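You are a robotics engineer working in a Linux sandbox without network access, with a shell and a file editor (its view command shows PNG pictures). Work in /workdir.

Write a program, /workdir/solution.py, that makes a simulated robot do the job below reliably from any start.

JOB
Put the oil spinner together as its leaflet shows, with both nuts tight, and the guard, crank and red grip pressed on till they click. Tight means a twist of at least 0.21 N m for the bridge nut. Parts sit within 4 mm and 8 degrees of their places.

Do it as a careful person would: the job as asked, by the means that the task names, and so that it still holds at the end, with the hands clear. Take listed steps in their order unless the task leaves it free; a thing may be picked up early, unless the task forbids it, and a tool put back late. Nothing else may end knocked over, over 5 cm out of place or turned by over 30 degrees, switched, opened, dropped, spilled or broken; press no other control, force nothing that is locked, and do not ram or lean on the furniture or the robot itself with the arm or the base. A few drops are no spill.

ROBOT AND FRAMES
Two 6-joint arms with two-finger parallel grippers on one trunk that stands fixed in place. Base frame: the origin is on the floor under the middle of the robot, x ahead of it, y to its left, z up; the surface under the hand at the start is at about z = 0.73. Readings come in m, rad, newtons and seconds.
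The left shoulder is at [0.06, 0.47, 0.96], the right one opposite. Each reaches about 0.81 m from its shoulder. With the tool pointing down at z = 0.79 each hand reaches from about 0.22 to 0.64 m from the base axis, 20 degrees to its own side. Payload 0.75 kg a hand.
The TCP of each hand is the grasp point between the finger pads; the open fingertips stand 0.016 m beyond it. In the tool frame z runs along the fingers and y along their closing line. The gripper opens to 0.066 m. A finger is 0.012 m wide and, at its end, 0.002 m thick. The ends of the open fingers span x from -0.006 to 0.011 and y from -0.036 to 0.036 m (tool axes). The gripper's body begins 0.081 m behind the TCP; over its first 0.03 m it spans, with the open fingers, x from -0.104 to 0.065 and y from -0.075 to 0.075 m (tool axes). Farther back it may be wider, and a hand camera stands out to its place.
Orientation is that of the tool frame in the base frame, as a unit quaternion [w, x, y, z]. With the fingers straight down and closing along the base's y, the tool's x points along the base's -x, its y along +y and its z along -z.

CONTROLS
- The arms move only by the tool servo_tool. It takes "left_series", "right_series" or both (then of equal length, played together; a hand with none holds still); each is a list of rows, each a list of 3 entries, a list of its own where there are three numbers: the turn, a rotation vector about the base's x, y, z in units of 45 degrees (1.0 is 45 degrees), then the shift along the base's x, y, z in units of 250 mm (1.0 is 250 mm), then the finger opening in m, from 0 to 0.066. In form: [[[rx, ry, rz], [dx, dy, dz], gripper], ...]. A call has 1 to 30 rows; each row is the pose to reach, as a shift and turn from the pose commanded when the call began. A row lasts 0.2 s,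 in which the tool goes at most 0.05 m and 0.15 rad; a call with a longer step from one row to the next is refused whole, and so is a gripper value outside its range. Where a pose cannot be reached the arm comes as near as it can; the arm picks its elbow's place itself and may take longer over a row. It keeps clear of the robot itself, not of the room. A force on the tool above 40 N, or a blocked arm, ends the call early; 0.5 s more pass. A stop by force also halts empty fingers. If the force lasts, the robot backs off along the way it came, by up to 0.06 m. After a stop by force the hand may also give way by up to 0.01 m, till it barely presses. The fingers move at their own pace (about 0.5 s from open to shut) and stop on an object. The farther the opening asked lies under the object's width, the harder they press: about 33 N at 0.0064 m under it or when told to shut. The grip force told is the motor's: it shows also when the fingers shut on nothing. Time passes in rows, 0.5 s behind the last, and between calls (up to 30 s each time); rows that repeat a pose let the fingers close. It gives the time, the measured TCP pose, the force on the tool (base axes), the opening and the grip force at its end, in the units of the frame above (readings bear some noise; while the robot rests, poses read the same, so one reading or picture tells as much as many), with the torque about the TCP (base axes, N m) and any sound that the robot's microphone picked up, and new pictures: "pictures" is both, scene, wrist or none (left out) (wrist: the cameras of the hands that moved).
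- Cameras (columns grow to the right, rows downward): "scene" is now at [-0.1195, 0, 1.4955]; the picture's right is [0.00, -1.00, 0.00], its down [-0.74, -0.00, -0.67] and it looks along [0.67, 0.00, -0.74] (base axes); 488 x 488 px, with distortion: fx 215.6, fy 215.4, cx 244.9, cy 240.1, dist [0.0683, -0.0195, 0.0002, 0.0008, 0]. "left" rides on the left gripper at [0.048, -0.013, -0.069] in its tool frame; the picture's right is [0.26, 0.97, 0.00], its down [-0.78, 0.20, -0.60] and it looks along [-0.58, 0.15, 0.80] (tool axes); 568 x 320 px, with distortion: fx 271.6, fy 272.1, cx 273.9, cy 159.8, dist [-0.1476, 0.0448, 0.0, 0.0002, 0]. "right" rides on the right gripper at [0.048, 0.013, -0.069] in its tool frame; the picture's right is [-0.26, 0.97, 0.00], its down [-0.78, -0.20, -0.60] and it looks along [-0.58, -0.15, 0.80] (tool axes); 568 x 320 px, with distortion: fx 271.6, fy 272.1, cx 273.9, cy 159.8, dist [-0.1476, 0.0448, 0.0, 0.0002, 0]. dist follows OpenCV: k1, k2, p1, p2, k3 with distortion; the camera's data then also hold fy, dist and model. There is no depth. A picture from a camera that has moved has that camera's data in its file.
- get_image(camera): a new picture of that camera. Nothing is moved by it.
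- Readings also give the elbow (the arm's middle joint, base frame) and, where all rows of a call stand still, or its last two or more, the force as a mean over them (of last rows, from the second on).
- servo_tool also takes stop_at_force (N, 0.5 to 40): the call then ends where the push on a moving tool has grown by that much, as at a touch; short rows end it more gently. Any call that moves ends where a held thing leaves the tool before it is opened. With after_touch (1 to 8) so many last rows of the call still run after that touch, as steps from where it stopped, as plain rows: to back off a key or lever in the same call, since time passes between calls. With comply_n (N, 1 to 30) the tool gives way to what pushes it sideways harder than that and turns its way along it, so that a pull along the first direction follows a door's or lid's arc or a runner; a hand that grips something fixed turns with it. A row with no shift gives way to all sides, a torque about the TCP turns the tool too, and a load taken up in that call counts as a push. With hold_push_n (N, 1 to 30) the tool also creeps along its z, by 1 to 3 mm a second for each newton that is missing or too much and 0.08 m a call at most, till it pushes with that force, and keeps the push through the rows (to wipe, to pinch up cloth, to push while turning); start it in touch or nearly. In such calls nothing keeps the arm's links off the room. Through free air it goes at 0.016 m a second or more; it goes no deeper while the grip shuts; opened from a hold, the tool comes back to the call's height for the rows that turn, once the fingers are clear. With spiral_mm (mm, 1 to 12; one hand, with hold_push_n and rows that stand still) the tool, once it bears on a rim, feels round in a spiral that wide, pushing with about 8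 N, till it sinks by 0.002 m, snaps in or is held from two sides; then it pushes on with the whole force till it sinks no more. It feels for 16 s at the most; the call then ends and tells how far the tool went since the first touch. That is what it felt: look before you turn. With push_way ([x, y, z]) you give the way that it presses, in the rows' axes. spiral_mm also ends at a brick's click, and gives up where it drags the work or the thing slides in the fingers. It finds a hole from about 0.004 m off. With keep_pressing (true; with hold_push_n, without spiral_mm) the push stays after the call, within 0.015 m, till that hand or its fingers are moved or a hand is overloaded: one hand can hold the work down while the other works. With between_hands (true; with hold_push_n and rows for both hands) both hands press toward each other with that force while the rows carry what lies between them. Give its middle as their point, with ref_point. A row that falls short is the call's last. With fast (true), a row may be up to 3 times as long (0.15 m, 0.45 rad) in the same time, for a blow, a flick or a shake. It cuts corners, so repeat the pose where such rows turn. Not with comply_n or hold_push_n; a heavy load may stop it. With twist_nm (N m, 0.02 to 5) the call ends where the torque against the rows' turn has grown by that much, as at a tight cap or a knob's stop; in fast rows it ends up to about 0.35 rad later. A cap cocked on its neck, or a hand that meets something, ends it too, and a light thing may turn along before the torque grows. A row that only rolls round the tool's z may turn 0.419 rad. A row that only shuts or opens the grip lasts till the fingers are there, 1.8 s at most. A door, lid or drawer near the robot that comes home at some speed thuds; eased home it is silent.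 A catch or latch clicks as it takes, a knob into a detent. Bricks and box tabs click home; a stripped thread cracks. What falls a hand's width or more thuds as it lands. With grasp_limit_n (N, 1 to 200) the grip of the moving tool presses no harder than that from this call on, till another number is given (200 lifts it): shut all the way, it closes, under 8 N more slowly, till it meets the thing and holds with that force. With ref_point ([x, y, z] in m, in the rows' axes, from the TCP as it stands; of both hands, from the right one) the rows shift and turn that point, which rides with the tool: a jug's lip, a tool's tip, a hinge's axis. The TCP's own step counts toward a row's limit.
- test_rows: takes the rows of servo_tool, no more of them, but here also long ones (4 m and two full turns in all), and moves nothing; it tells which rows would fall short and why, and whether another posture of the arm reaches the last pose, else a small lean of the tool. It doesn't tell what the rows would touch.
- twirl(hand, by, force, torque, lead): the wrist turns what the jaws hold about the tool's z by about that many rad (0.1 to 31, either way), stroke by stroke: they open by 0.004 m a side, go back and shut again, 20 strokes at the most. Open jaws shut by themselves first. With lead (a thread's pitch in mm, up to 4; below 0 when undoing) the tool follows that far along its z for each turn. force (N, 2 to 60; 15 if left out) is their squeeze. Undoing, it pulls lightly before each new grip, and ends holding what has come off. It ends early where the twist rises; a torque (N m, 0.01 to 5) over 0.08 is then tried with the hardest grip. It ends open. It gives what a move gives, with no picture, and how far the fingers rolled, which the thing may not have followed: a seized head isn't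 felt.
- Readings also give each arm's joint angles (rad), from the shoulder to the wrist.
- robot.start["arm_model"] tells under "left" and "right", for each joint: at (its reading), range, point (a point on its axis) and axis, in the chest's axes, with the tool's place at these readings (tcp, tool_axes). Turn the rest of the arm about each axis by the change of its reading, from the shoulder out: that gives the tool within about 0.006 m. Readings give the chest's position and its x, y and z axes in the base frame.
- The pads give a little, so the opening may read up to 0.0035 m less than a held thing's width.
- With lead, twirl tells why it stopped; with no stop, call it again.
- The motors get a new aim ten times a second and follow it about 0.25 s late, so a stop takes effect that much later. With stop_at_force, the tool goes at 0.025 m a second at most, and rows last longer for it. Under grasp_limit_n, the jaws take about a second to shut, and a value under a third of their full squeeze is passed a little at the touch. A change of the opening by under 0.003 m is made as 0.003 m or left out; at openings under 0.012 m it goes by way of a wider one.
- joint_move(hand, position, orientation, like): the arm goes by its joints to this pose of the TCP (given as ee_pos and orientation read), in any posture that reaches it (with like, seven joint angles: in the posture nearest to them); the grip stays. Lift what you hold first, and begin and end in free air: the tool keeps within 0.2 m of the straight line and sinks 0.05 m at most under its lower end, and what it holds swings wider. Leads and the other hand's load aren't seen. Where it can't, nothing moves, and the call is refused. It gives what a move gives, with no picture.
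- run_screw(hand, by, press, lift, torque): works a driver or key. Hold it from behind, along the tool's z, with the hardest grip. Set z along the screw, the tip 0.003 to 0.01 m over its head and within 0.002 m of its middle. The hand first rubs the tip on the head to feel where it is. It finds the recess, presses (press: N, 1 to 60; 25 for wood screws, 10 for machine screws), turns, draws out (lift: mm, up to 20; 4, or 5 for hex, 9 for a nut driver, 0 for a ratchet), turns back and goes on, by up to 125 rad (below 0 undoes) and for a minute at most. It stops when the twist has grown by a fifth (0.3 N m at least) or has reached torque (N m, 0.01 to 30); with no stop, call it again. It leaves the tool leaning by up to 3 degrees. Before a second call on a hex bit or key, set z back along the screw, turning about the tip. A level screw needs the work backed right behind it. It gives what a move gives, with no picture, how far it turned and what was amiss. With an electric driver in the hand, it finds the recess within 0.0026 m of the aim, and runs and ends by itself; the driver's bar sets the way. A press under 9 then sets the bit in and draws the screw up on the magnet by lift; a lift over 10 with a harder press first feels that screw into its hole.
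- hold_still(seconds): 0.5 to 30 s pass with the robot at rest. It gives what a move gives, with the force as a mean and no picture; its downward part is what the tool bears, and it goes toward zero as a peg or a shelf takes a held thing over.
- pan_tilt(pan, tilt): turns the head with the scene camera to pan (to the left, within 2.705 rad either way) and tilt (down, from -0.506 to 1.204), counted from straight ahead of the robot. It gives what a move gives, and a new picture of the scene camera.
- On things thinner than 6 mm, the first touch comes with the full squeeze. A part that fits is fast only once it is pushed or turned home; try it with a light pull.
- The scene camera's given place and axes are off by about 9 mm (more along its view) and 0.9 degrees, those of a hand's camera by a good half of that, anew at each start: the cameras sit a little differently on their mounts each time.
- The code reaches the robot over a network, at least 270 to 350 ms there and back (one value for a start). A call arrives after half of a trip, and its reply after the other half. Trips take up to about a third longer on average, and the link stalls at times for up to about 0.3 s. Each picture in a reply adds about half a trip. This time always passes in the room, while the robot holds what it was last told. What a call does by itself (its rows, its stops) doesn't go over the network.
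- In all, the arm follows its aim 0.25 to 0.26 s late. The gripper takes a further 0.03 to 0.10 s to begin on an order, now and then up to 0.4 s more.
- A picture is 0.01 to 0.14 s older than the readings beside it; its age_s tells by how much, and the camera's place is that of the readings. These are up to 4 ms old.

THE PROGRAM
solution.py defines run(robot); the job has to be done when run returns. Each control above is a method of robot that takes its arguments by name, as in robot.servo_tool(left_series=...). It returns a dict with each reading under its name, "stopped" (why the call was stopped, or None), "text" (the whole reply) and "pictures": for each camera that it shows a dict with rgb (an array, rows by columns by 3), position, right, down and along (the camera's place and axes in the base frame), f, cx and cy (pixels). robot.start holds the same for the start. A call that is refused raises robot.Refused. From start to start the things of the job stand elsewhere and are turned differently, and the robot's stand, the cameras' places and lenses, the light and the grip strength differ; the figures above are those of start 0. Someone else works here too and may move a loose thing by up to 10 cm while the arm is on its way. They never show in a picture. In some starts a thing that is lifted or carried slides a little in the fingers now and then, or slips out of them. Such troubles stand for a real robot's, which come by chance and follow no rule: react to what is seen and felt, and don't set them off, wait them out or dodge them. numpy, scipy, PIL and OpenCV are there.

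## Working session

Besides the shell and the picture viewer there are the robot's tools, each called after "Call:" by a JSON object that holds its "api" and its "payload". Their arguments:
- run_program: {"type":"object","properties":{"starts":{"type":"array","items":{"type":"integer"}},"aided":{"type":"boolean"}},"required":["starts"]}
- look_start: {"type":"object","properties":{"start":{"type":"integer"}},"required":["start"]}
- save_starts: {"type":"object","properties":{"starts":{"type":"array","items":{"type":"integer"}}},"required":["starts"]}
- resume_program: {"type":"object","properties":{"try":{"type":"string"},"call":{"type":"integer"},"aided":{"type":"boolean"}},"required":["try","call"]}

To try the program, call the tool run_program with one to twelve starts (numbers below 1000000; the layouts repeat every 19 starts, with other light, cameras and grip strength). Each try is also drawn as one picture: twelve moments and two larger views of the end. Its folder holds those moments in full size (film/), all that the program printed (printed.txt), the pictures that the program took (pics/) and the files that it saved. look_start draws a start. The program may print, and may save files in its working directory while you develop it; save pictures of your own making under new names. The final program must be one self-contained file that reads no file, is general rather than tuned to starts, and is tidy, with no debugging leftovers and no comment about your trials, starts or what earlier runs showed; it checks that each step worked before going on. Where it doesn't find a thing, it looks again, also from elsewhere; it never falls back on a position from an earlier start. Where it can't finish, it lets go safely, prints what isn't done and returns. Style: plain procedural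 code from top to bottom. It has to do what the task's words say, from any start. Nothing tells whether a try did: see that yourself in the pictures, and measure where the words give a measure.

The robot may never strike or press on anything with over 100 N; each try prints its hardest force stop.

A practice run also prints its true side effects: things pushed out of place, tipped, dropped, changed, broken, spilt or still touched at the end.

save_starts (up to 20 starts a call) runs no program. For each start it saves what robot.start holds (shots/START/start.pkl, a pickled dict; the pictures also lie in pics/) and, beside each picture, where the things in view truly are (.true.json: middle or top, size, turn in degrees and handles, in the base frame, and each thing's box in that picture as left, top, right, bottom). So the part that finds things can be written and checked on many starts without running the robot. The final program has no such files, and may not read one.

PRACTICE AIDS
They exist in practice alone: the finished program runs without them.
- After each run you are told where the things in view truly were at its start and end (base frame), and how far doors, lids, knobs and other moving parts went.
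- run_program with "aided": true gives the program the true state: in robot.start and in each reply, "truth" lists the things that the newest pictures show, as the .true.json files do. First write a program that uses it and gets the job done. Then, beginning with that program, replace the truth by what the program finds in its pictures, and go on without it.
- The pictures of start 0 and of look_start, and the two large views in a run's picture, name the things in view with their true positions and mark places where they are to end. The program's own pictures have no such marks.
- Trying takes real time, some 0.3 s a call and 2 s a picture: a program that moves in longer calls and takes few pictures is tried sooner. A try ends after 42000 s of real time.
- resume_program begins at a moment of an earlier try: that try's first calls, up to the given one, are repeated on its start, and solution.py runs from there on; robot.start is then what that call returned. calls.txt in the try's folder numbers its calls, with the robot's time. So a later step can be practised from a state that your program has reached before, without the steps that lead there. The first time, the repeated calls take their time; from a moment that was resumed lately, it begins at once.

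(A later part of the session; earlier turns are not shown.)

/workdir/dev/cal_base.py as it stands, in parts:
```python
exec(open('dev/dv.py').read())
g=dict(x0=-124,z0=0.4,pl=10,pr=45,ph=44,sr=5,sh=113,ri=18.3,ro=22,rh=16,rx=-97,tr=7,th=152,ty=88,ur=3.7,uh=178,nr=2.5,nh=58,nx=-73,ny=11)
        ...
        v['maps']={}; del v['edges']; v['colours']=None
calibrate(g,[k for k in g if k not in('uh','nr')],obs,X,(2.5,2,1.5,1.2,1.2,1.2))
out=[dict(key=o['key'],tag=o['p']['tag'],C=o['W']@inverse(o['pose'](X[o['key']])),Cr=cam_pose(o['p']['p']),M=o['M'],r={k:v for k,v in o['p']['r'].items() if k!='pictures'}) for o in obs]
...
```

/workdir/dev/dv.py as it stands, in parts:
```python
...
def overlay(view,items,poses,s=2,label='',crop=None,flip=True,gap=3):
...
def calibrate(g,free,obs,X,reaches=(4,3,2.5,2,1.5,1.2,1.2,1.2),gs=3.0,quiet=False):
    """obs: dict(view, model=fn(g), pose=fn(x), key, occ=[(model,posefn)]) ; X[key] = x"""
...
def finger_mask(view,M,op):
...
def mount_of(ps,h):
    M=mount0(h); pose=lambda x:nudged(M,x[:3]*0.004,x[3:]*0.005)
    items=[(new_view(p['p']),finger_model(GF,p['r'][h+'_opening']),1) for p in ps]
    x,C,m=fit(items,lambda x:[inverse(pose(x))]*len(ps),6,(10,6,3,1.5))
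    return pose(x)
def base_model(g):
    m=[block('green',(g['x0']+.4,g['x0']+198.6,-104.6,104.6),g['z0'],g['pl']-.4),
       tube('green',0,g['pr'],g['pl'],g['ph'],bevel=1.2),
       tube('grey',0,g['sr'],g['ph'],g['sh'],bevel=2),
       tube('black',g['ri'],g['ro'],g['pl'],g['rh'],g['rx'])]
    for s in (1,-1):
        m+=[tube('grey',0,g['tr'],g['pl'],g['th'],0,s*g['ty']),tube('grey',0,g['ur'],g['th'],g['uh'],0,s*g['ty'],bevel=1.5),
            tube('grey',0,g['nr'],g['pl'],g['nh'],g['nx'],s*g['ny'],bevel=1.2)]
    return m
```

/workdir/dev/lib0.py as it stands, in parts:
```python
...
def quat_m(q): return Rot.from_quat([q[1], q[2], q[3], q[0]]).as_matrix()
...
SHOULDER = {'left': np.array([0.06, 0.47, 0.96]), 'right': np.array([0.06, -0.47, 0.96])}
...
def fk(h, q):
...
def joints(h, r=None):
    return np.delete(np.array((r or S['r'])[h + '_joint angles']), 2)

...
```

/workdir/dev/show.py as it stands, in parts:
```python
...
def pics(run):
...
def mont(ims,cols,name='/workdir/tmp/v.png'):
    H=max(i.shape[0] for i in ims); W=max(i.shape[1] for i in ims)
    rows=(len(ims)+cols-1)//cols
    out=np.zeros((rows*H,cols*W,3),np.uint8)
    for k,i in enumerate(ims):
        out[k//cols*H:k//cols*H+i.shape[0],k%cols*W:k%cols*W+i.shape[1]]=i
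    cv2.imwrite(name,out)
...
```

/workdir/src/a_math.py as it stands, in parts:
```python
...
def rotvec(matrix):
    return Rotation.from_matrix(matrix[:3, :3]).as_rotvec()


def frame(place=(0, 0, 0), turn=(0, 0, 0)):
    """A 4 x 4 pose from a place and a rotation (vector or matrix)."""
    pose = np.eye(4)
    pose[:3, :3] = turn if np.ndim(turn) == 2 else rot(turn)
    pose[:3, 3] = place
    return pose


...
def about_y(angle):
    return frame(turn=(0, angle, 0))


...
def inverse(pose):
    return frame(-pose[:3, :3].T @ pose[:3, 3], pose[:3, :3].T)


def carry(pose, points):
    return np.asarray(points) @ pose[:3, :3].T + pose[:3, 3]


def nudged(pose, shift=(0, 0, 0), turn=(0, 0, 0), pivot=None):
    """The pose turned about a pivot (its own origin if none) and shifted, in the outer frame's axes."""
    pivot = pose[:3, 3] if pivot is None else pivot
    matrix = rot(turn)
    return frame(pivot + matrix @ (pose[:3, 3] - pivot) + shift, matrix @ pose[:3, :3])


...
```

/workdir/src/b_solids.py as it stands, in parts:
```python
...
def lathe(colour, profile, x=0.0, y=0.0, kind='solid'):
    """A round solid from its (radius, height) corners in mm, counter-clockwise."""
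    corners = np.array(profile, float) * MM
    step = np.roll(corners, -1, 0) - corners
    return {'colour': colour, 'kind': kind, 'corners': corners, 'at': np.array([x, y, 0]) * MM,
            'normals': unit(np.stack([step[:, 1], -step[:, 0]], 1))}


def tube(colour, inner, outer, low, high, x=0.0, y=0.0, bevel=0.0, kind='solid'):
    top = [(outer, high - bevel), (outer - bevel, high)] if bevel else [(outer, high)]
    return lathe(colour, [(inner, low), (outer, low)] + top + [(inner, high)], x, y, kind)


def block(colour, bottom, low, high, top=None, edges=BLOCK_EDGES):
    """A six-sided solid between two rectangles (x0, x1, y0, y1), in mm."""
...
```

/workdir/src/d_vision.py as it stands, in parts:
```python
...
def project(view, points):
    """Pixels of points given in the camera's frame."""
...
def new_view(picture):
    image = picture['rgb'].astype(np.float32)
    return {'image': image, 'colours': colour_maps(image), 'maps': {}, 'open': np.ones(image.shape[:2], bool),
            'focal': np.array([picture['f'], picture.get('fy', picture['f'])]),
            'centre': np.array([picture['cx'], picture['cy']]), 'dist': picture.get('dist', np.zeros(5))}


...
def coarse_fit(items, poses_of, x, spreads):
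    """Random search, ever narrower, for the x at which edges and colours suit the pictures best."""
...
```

Call:
{"api": "run_program", "payload": {"starts": [2], "aided": true}}

```text
start 2: the program ran to its end; ended at 58 s after 37 calls; force stops 0; side effects: none; picture: runs/009_start2/film.png
truly, at the start (base frame, m): drip cup middle [0.587, 0.353, 0.751], turned -96.0 degrees; oil pan middle [0.423, 0.248, 0.752], turned 180.0 degrees; thrust bush middle [0.646, 0.369, 0.745], turned -15.0 degrees; spin basket middle [0.418, -0.185, 0.797], turned -90.0 degrees; spinner lid middle [0.568, -0.188, 0.75], turned 12.0 degrees; bridge bar middle [0.388, 0.02, 0.744], turned -90.0 degrees; top bearing middle [0.517, 0.384, 0.748], turned 73.0 degrees; splash guard middle [0.596, 0.226, 0.771], turned -81.0 degrees; bridge nut middle [0.448, -0.277, 0.745], turned 41.0 degrees; bridge nut middle [0.374, -0.367, 0.745], turned -90.0 degrees; crank middle [0.513, -0.367, 0.752], turned 71.0 degrees; crank grip middle [0.586, -0.299, 0.749], turned 144.0 degrees; beige work board middle [0.508, 0.02, 0.738], turned -90.0 degrees; spinner base middle [0.559, 0.02, 0.827], turned -90.0 degrees
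truly, at the end (base frame, m): drip cup middle [0.587, 0.353, 0.751], turned -96.0 degrees; oil pan middle [0.423, 0.248, 0.752], turned 180.0 degrees; thrust bush middle [0.646, 0.369, 0.745], turned -15.0 degrees; spin basket middle [0.418, -0.185, 0.797], turned -90.0 degrees; spinner lid middle [0.568, -0.188, 0.75], turned 12.0 degrees; bridge bar middle [0.388, 0.02, 0.744], turned -90.0 degrees; top bearing middle [0.517, 0.384, 0.748], turned 73.0 degrees; splash guard middle [0.596, 0.226, 0.771], turned -81.0 degrees; bridge nut middle [0.448, -0.277, 0.745], turned 41.0 degrees; bridge nut middle [0.374, -0.367, 0.745], turned -90.0 degrees; crank middle [0.513, -0.367, 0.752], turned 71.0 degrees; crank grip middle [0.586, -0.299, 0.749], turned 144.0 degrees; spinner base middle [0.559, 0.02, 0.827], turned -90.0 degrees; beige work board middle [0.508, 0.02, 0.738], turned -90.0 degrees; spinner leaflet middle [0.802, -0.028, 0.863], turned -92.0 degrees
 1. 25. -4.] q [-10.   2.  -3.  12.  27. -23.] F [-5. -0.  0.]
lat  p [-3.   5.8 -3.3] err [-3.  -1.2 -3.3] [-2. 23. -6.] q [-13.   2.  -3.  28.  27. -38.] F [-4. -0.  1.]
lat  p [-2.9  7.  -3.2] err [-2.9 -1.  -3.2] [-3. 23. -3.] q [-17.   2.  -3.  33.  27. -44.] F [-7. -1.  1.]
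down p [-2.6  7.4 -3.8] err [-2.6 -0.6 -1.8] [-3. 23. -3.] q [-17.   3.  -3.  33.  24. -44.] F [-4. -0.  1.]
down p [-1.9  7.3 -3. ] err [-1.9 -0.7  1. ] [-1. 17. -3.] q [-17.   3.  -3.  33.  19. -44.] F [-1. -1.  2.]
down p [-0.8  7.3 -3.4] err [-0.8 -0.7  2.6] [-1. 13. -4.] q [-17.   5.  -3.  33.  12. -44.] F [ 2. -0.  4.]
down p [-0.8  7.4 -5.1] err [-0.8 -0.6  2.9] [-1. 13. -4.] q [-17.   8.  -2.  33.   8. -44.] F [1. 0. 3.]
down p [-0.1  7.3 -8.1] err [-0.1 -0.7  1.9] [-2. 14. -4.] q [-17.  14.  -0.  33.   3. -44.] F [-0.  0.  3.]
down p [ -0.5   7.3 -10.1] err [-0.5 -0.7  1.9] [-2. 14. -4.] q [-17.  14.   5.  33.  -4. -44.] F [ 1. -0.  2.]
down p [ -1.2   7.2 -11.2] err [-1.2 -0.8  2.8] [-2. 14. -4.] q [-17.  14.  11.  33.  -9. -44.] F [ 1. -1.  3.]
down p [ -0.2   7.4 -13.9] err [-0.2 -0.6  2.1] [-1. 13. -4.] q [-17.  19.  11.  33. -14. -44.] F [ 1. -1.  3.]
down p [ -0.6   7.2 -16. ] err [-0.6 -0.8  2. ] [-2. 14. -4.] q [-17.  21.  16.  37. -20. -47.] F [-0.  0.  2.]
down p [ -0.1   7.2 -16.8] err [-0.1 -0.8  3.2] [-1. 13. -4.] q [-17.  22.  16.  37. -25. -47.] F [ 2. -0.  3.]
down p [ -1.3   7.3 -20.1] err [-1.3 -0.7  1.9] [-1. 12. -5.] q [-17.  22.  26.  38. -34. -51.] F [ 2. -1.  3.]
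down p [ -1.1   7.2 -21.1] err [-1.1 -0.8  2.9] [-1. 12. -5.] q [-17.  26.  26.  38. -37. -51.] F [ 0. -0.  3.]
down p [ -0.6   7.2 -23.9] err [-0.6 -0.8  2.1] [-2. 14. -4.] q [-17.  29.  28.  38. -42. -51.] F [ 1. -1.  3.]
down p [ -1.    8.  -26.1] err [-1.  -0.   1.9] [-1. 12. -5.] q [-19.  31.  33.  42. -49. -56.] F [ 0. -0.  4.]
down p [ -1.3   8.  -27.4] err [-1.3  0.   2.6] [-1. 12. -5.] q [-19.  31.  39.  42. -55. -56.] F [ 1. -0.  3.]
down p [ -1.2   8.2 -30.6] err [-1.2  0.2  1.4] [-1. 12. -5.] q [-19.  35.  44.  42. -63. -56.] F [ 1. -0.  2.]
down p [ -1.3   8.3 -33.1] err [-1.3  0.3  0.9] [-2. 16. -6.] q [-19.  40.  44.  42. -65. -56.] F [-1. -1.  2.]
down p [ -1.    8.1 -33.5] err [-1.   0.1  2.5] [-2. 14. -4.] q [-19.  42.  44.  44. -69. -58.] F [0. 0. 3.]
down p [ -0.9   8.1 -35. ] err [-0.9  0.1  3. ] [ 1. 13. -3.] q [-19.  43.  46.  44. -74. -58.] F [ 0. -0.  4.]
down p [ -0.7   7.9 -37.5] err [-0.7 -0.1  2.5] [-2. 14. -4.] q [-19.  47.  47.  45. -79. -59.] F [ 1. -1.  4.]
```

```bash
cd /workdir; head -22 runs/009*/printed.txt
```

```text
 p [-3.8  0.5 -3.6] err [-3.8  0.5 -3.6] [ 0. 26. -2.] q [-1. -0.  2. -0. 27. -3.] F [-7. -0.  0.]
tiny p [-3.8  0.5 -3.6] err [-3.8  0.4 -3.6] [ 2. 25. -1.] q [-1. -0.  2. -0. 27. -3.] F [-6.  1.  0.]
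tiny p [-3.8  0.5 -3.6] err [-3.8  0.3 -3.6] [ 2. 25. -1.] q [-1. -0.  2. -0. 27. -3.] F [-6.  0.  1.]
tiny p [-3.7  0.4 -5. ] err [-3.7  0.1 -5. ] [ 3. 28. -0.] q [-1.  2.  2. -0. 27. -3.] F [-8.  1.  0.]
tiny p [-3.7  0.4 -5. ] err [-3.7  0.  -5. ] [ 3. 28. -0.] q [-1.  2.  2. -0. 27. -3.] F [-8.  0. -0.]
tiny p [-3.7  0.9 -4.4] err [-3.7  0.4 -4.4] [ 2. 25. -1.] q [-1.  2. -0. -0. 27. -3.] F [-8. -0. -0.]
tiny p [-3.7  0.9 -4.4] err [-3.7  0.3 -4.4] [ 2. 25. -1.] q [-1.  2. -0. -0. 27. -3.] F [-7.  0.  1.]
tiny p [-3.7  0.9 -4.4] err [-3.7  0.2 -4.4] [ 2. 25. -1.] q [-1.  2. -0. -0. 27. -3.] F [-7. -0. -1.]
tiny p [-3.7  0.9 -4.4] err [-3.7  0.1 -4.4] [ 2. 25. -1.] q [-1.  2. -0. -0. 27. -3.] F [-8. -0. -1.]
lat  p [-3.7  0.9 -4.4] err [-3.7 -0.1 -4.4] [ 2. 25. -1.] q [-1.  2. -0. -0. 27. -3.] F [-8.  0. -1.]
lat  p [-3.3  1.2 -3.4] err [-3.3 -0.8 -3.4] [ 2. 25. -1.] q [-3.  2. -2.  3. 27. -9.] F [-8. -0. -0.]
lat  p [-2.8  1.7 -3.4] err [-2.8 -1.3 -3.4] [ 2. 25. -1.] q [ -3.   2.  -3.   5.  27. -10.] F [-9. -0. -1.]
lat  p [-2.9  2.5 -3.2] err [-2.9 -1.5 -3.2] [ 2. 25. -1.] q [ -5.   2.  -3.   7.  27. -14.] F [-4.  0.  1.]
lat  p [-3.   3.3 -3.3] err [-3.  -1.7 -3.3] [ 2. 25. -1.] q [ -8.   2.  -3.  10.  27. -19.] F [-3. -0.  1.]
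lat  p [-2.8  4.3 -3.3] err [-2.8 -1.7 -3.3] [ 1. 25. -4.] q [-10.   2.  -3.  12.  27. -23.] F [-5. -0.  0.]
lat  p [-3.   5.8 -3.3] err [-3.  -1.2 -3.3] [-2. 23. -6.] q [-13.   2.  -3.  28.  27. -38.] F [-4. -0.  1.]
lat  p [-2.9  7.  -3.2] err [-2.9 -1.  -3.2] [-3. 23. -3.] q [-17.   2.  -3.  33.  27. -44.] F [-7. -1.  1.]
down p [-2.6  7.4 -3.8] err [-2.6 -0.6 -1.8] [-3. 23. -3.] q [-17.   3.  -3.  33.  24. -44.] F [-4. -0.  1.]
down p [-1.9  7.3 -3. ] err [-1.9 -0.7  1. ] [-1. 17. -3.] q [-17.   3.  -3.  33.  19. -44.] F [-1. -1.  2.]
down p [-0.8  7.3 -3.4] err [-0.8 -0.7  2.6] [-1. 13. -4.] q [-17.   5.  -3.  33.  12. -44.] F [ 2. -0.  4.]
down p [-0.8  7.4 -5.1] err [-0.8 -0.6  2.9] [-1. 13. -4.] q [-17.   8.  -2.  33.   8. -44.] F [1. 0. 3.]
down p [-0.1  7.3 -8.1] err [-0.1 -0.7  1.9] [-2. 14. -4.] q [-17.  14.  -0.  33.   3. -44.] F [-0.  0.  3.]
```

```bash
cd /workdir
python3 - <<'E'
s=open('dev/dv.py').read()
s=s.replace("block('green',(g['x0']+.4,g['x0']+198.6,-104.6,104.6),g['z0'],g['pl']-.4)","block('green',(g['x0'],g['x1'],-g['y1'],g['y1']),g['z0'],g['z1'])").replace("g['ph'],bevel=1.2","g['ph'],bevel=g['pb']").replace("g['sh'],bevel=2","g['sh'],bevel=g['sb']")
open('dev/dv.py','w').write(s)
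s=open('dev/cal_base.py').read()
import re
s=re.sub(r"g=dict\(.*\)","g=dict(x0=-123.3,x1=74.3,y1=104.3,z0=1,z1=11.3,pl=12,pr=45,ph=45,pb=1.5,sb=2,sr=4.9,sh=113,ri=18.3,ro=22,rh=18,rx=-96,tr=7,th=152,ty=88,ur=3.7,uh=178,nr=2.5,nh=59,nx=-73,ny=10.7)",s,1)
s=s.replace("('uh','nr')","('uh','nr','ty','pl','ri','ro')")
open('dev/cal_base.py','w').write(s)
E
python3 dev/cal_base.py | grep x0=; cat > tmp/t2.py <<'E'
exec(open('dev/lib0.py').read())
exec(open('dev/dv.py').read())
from scipy.optimize import least_squares
np.set_printoptions(precision=2,suppress=True,linewidth=200)
O=pickle.load(open('tmp/poses.pkl','rb'))
def FK(h,q):
    p,R=fk(h,q); return frame(p,R)
def diff(A,B): return np.r_[(A[:3,3]-B[:3,3])*1000,rotvec(A@inverse(B))/DEG]
for run in (6,7):
  for h in HANDS:
    oo=[o for o in O if o['key'][:2]==(run,h)][:24]
    for o in oo:
        o['T']=o['C']@inverse(o['M']); o['Tr']=frame(o['r'][h+'_ee_pos'],quat_m(o['r'][h+'_orientation'])); o['q']=joints(h,o['r'])
    def res(x): return np.array([diff(o['T'],nudged(FK(h,o['q']+x[:6]*DEG+DEG*np.array([0,x[15]*(np.hypot(*(o['Tr'][:2,3]-SHOULDER[h][:2]))-0.5)/.5,0,0,0,0])),x[6:9]*MM)@inverse(FK(h,o['q']))@o['Tr']@frame(x[9:12]*MM,x[12:15]*DEG))*[1,1,1,4,4,4] for o in oo])
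    for sig in ([1,1,1,3,3,3]+[2]*3+[.7]*3+[.3]*3+[.01],[1,1,1,3,3,3]+[.01]*3+[.7]*3+[.3]*3+[.01],[1,1,1,3,3,3]+[.01]*3+[.7]*3+[.3]*3+[1]):
        s=least_squares(lambda x:np.r_[res(x).ravel()/.5,x/sig],np.zeros(16)); print(run,h,s.x,'res',np.sqrt((res(s.x)**2).mean(0))/[1,1,1,4,4,4])
E
python3 tmp/t2.py
```

```text
x0=-123.40(0.04), x1=74.48(0.06), y1=104.56(0.04), z0=4.32(0.10), z1=10.43(0.06), pr=44.65(0.03), ph=43.96(0.10), pb=1.41(0.12), sb=2.33(0.40), sr=4.81(0.02), sh=112.54(0.28), rh=15.66(0.06), rx=-95.18(0.04), tr=6.84(0.01), th=151.54(0.05), ur=3.67(0.02), nh=58.52(0.08), nx=-73.41(0.03), ny=10.73(0.03)
6 left [-1.49 -0.31 -0.26  5.22 -0.03 -1.29 -0.27  5.42 -1.09 -0.34 -0.12  1.03  0.2  -0.17  0.02  0.  ] res [0.46 0.41 0.65 0.13 0.11 0.07]
6 left [-1.85 -0.79  0.57  5.23 -0.23 -1.67 -0.    0.   -0.    0.86  0.28  1.06  0.23 -0.26  0.02  0.  ] res [0.56 0.7  1.16 0.18 0.17 0.13]
6 left [-1.85 -0.76  0.61  5.23 -0.25 -1.67 -0.    0.   -0.    0.95  0.35  1.34  0.24 -0.22  0.02  1.05] res [0.58 0.67 0.79 0.2  0.19 0.13]
6 right [-0.12  0.06 -0.25  0.42  1.51 -1.73  3.85 -1.48 -1.43 -0.31 -0.03  0.91 -0.16 -0.01 -0.02 -0.  ] res [0.24 0.37 0.41 0.09 0.08 0.07]
6 right [-0.47  0.33 -0.45  0.38  1.5  -2.05  0.   -0.   -0.   -0.21 -0.98  1.25 -0.23 -0.06 -0.03 -0.  ] res [0.35 0.5  0.5  0.09 0.14 0.08]
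6 right [-0.49  0.33 -0.49  0.4   1.53 -2.07  0.   -0.   -0.   -0.27 -0.92  1.17 -0.21 -0.08 -0.03 -0.54] res [0.32 0.51 0.38 0.1  0.13 0.08]
7 left [-0.39  0.02 -0.05  0.59  0.84 -0.42  1.4  -1.1  -0.92  0.23 -0.34 -0.34 -0.17 -0.06 -0.   -0.  ] res [0.33 0.28 0.58 0.09 0.07 0.06]
7 left [-0.4   0.22 -0.26  0.6   0.8  -0.43  0.   -0.    0.   -0.34 -0.14  0.21 -0.16 -0.01 -0.   -0.  ] res [0.42 0.36 0.64 0.1  0.08 0.06]
7 left [-0.39  0.28 -0.29  0.59  0.82 -0.41  0.   -0.    0.   -0.3  -0.1   0.09 -0.16 -0.03 -0.   -0.44] res [0.42 0.37 0.58 0.1  0.08 0.06]
7 right [-0.83 -0.15  0.03  2.92  0.46 -3.73  2.74 -3.03 -1.22 -0.02  0.31  0.65  0.   -0.02 -0.04  0.  ] res [0.26 0.27 0.55 0.08 0.08 0.07]
7 right [-1.2  -0.08  0.09  2.97  0.39 -4.09  0.   -0.   -0.    0.21 -0.3   0.89 -0.05 -0.04 -0.05  0.  ] res [0.38 0.38 0.61 0.09 0.14 0.1 ]
7 right [-1.2  -0.09  0.09  2.96  0.39 -4.09  0.   -0.   -0.    0.22 -0.31  0.89 -0.05 -0.04 -0.05  0.03] res [0.38 0.38 0.61 0.09 0.14 0.1 ]<stdin>:6: DeprecationWarning: 'count' is passed as positional argument
```

```bash
cd /workdir; cat > dev/cal_parts.py <<'E'
exec(open('dev/lib0.py').read())
exec(open('dev/dv.py').read())
CAL={'left':np.array([-1.49,-0.31,-0.26,5.22,-0.03,-1.29,-0.27,5.42,-1.09,-0.34,-0.12,1.03,0.2,-0.17,0.02]),'right':np.array([-0.12,0.06,-0.25,0.42,1.51,-1.73,3.85,-1.48,-1.43,-0.31,-0.03,0.91,-0.16,-0.01,-0.02])}
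def FK(h,q):
    p,R=fk(h,q); return frame(p,R)
P4=pics(4); P6=pics(6)
MO={h:mount_of([p for p in P6 if p['cam']==h and p['tag']=='base'][:4],h) for h in HANDS}
def tool_of(r,h):
    x=CAL[h]; q=joints(h,r)
    return nudged(FK(h,q+x[:6]*DEG),x[6:9]*MM)@inverse(FK(h,q))@frame(r[h+'_ee_pos'],quat_m(r[h+'_orientation']))@frame(x[9:12]*MM,x[12:15]*DEG)
def cam_of(p): return tool_of(p['r'],p['cam'])@MO[p['cam']]
def at(x,y,yaw=0): return frame((x,y,0.738),(0,0,yaw*DEG))
D={
'drip cup':(at(.434,.447),dict(r0=16.5,r1=17.5,ri=14.5,f=3),lambda g:[lathe('yellow',[(0,0),(g['r0'],0),(g['r1'],27),(g['ri'],27),(g['ri'],g['f']),(0,g['f'])])]),
'thrust bush':(at(.32,.446),dict(r=13,ri=5.4,b=.6),lambda g:[lathe('white',[(g['ri'],0),(g['r']-g['b'],0),(g['r'],g['b']),(g['r'],14-g['b']),(g['r']-g['b'],14),(g['ri'],14)])]),
'top bearing':(at(.497,.422),dict(r=15,rs=10,ri=6.4,z=12),lambda g:[lathe('yellow',[(g['ri'],0),(g['rs']-1,0),(g['rs'],1),(g['rs'],g['z']),(g['r'],g['z']),(g['r'],20.8),(g['ri'],20.8)])]),
'splash guard':(at(.438,.265),dict(ro=73,ri=68.3,h=14,wi=65,wo=67.5,z=8),lambda g:[lathe('orange',[(g['ri'],0),(g['ro'],0),(g['ro'],g['h']),(g['wi'],g['h']),(g['wi'],g['z']),(g['ri'],g['z'])]),tube('grey',g['wo']-2,g['wo'],g['h'],66,kind='clear')]),
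'oil pan':(at(.273,.235,-90),dict(ro=68,ri=65,f=3,hr=10.5,hi=5.4,hh=14,sw=7.5,sh=10,s0=0,sl=94),lambda g:[lathe('grey',[(g['hi'],0),(g['ro'],0),(g['ro'],28),(g['ri'],28),(g['ri'],g['f']),(g['hr'],g['f']),(g['hr'],g['hh']),(g['hi'],g['hh'])]),block('grey',(-g['sl'],-67,-g['sw'],g['sw']),g['s0'],g['sh'])]),
'spinner lid':(at(.443,-.195),dict(ro=68,z0=6,z1=10,hr=17,hi=7,sr=63),lambda g:[lathe('orange',[(g['hi'],0),(g['sr'],0),(g['sr'],g['z0']),(g['ro'],g['z0']),(g['ro'],g['z1']),(g['hr'],g['z1']),(g['hr'],24),(g['hi'],24)])]),
'spin basket':(at(.239,-.172),dict(ro=54,ri=51,h=50,f=3,hr=11,hh=45,sr=6),lambda g:[lathe('grey',[(0,0),(g['ro']-.7,0),(g['ro'],g['h']),(g['ri'],g['h']),(g['ri'],g['f']),(g['hr'],g['f']),(g['hr'],g['hh']),(g['sr'],g['hh']),(g['sr'],116.5),(g['sr']-1.5,118),(0,118)])]),
'bridge bar':(at(.238,.02),dict(w=16.7,l=103.7,r0=10.5,r1=4.5,y=88),lambda g:[block('green',(-g['w'],g['w'],-g['l'],g['l']),0.3,11.7)]+[tube('green',r,r+3,0,12,0,y,kind='hole') for r,y in((g['r0'],0),(g['r1'],g['y']),(g['r1'],-g['y']))]),
'bridge nut':(at(.248,-.305),dict(r=14.7,ri=4,rb=8.8,b=1.3),lambda g:[lathe('black',[(g['ri'],0),(g['r']-g['b'],0),(g['r'],g['b']),(g['r'],14.8-g['b']),(g['r']-g['b'],14.8),(g['ri'],14.8)]),tube('yellow',g['ri'],g['rb'],14.8,15)]),
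'crank':(at(.317,-.289,147+90)@frame((-.023,0,0)),dict(r=14,h=20,w=10,l=60,z0=0.3,z1=12,px=48,pr=4),lambda g:[tube('black',0,g['r'],0,g['h'],bevel=1),block('black',(9,g['l'],-g['w'],g['w']),g['z0'],g['z1']),tube('grey',0,g['pr'],g['z1'],28,g['px'],bevel=1.2)]),
'crank grip':(frame((.517,-.344,.749),(0,0,(26+180)*DEG))@about_y(83*DEG)@frame((0,0,-.0165)),dict(r=9.5,z=17,R=12,z1=25,z2=30,rt=9),lambda g:[lathe('red',[(0,0),(g['r'],0),(g['r']+.01,g['z']),(g['R'],g['z1']),(g['R']-.2,g['z2']),(g['rt'],33),(0,33)])]),
}
if __name__=='__main__':
  ims=[]
  for name in (sys.argv[1:] or D):
    T,g,mod=D[name]; obs=[];X={}
    big=name in('splash guard','oil pan','spinner lid','spin basket','bridge bar','crank')
    for i,p in enumerate(P4[3:]+[p for p in P6 if p['tag']=='base']):
        C=cam_of(p); c=carry(inverse(C)@T,[0,0,.012]); v=new_view(p['p']); u=project(v,c)
        if p['tag']!=name and not (c[2]>0 and np.linalg.norm(c)<(.3 if big else .2) and 20<u[0]<548 and 10<u[1]<300): continue
        finger_mask(v,MO[p['cam']],.066)
        if p['tag']!=name and not v['open'][int(u[1]),int(u[0])]: continue
        k=0.1 if name=='crank grip' else 0.004
        o=dict(view=v,model=mod,pose=lambda x,C=C,k=k:inverse(C)@nudged(T,x[:3]*0.001,x[3:]*k,carry(T,[0,0,.015])),key=i,u=u,own=p['tag']==name)
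        X[i]=coarse_fit([(v,mod(g),1)],lambda x:[o['pose'](x)],np.zeros(6),(3,1.5)); obs.append(o)
    print(name); calibrate(g,list(g),obs,X,(5,4,3,2.5,2,1.5,1.2,1.2),gs=1)
    o=[o for o in obs if o['own']][-1]; r=112 if big and name!='crank' else 56 if name!='crank' else 90
    ims.append(overlay(o['view'],[(o['view'],mod(g),1)],[o['pose'](X[o['key']])],224/r,name,(o['u']+(0,25*(name in('spin basket','splash guard'))),r)))
  mont(ims,4)
E
python3 dev/cal_parts.py
```

```text
drip cup
r0=15.83(0.14), r1=17.59(0.09), ri=14.45(0.09), f=3.00(1.00)
[0.97 0.93 0.93]
thrust bush
r=12.99(0.10), ri=5.46(0.09), b=0.37(0.23)
[0.94 0.84]
top bearing
r=15.02(0.08), rs=9.22(0.16), ri=6.56(0.08), z=12.78(0.20)
[0.88 0.82 0.88 0.85]
splash guard
ro=72.66(0.15), ri=69.90(0.16), h=11.61(0.11), wi=65.26(0.13), wo=67.36(0.13), z=7.41(0.15)
[0.71 0.78 0.79 0.69 0.81]
oil pan
ro=67.50(0.23), ri=64.76(0.23), f=3.00(1.00), hr=10.80(0.15), hi=7.15(0.18), hh=14.33(0.37), sw=6.76(0.18), sh=9.22(0.61), s0=-0.15(0.72), sl=93.80(0.38)
[0.89 0.83]
spinner lid
ro=67.59(0.17), z0=6.51(0.21), z1=9.65(0.17), hr=16.83(0.08), hi=7.63(0.14), sr=63.11(0.37)
[0.78 0.81 0.92 0.85 0.86]
spin basket
ro=54.04(0.24), ri=51.62(0.24), h=48.63(0.48), f=3.00(1.00), hr=10.88(0.16), hh=45.82(0.76), sr=5.90(0.10)
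[0.9  0.75]
bridge bar
w=16.86(0.07), l=103.49(0.38), r0=10.48(0.14), r1=4.83(0.12), y=87.64(0.35)
[0.95 0.95]
bridge nut
r=14.57(0.12), ri=4.24(0.06), rb=8.75(0.08), b=1.39(0.25)
[0.87 0.82]
crank
r=13.79(0.07), h=19.45(0.27), w=9.81(0.08), l=59.27(0.25), z0=1.93(0.36), z1=10.19(0.37), px=48.73(0.22), pr=3.92(0.10)
[0.94 0.84 0.87 0.92 0.88 0.92]
crank grip
r=10.03(0.06), z=17.34(0.45), R=12.15(0.08), z1=24.39(0.44), z2=30.00(0.22), rt=8.61(0.26)
[0.89 0.92 0.93 0.89]
```

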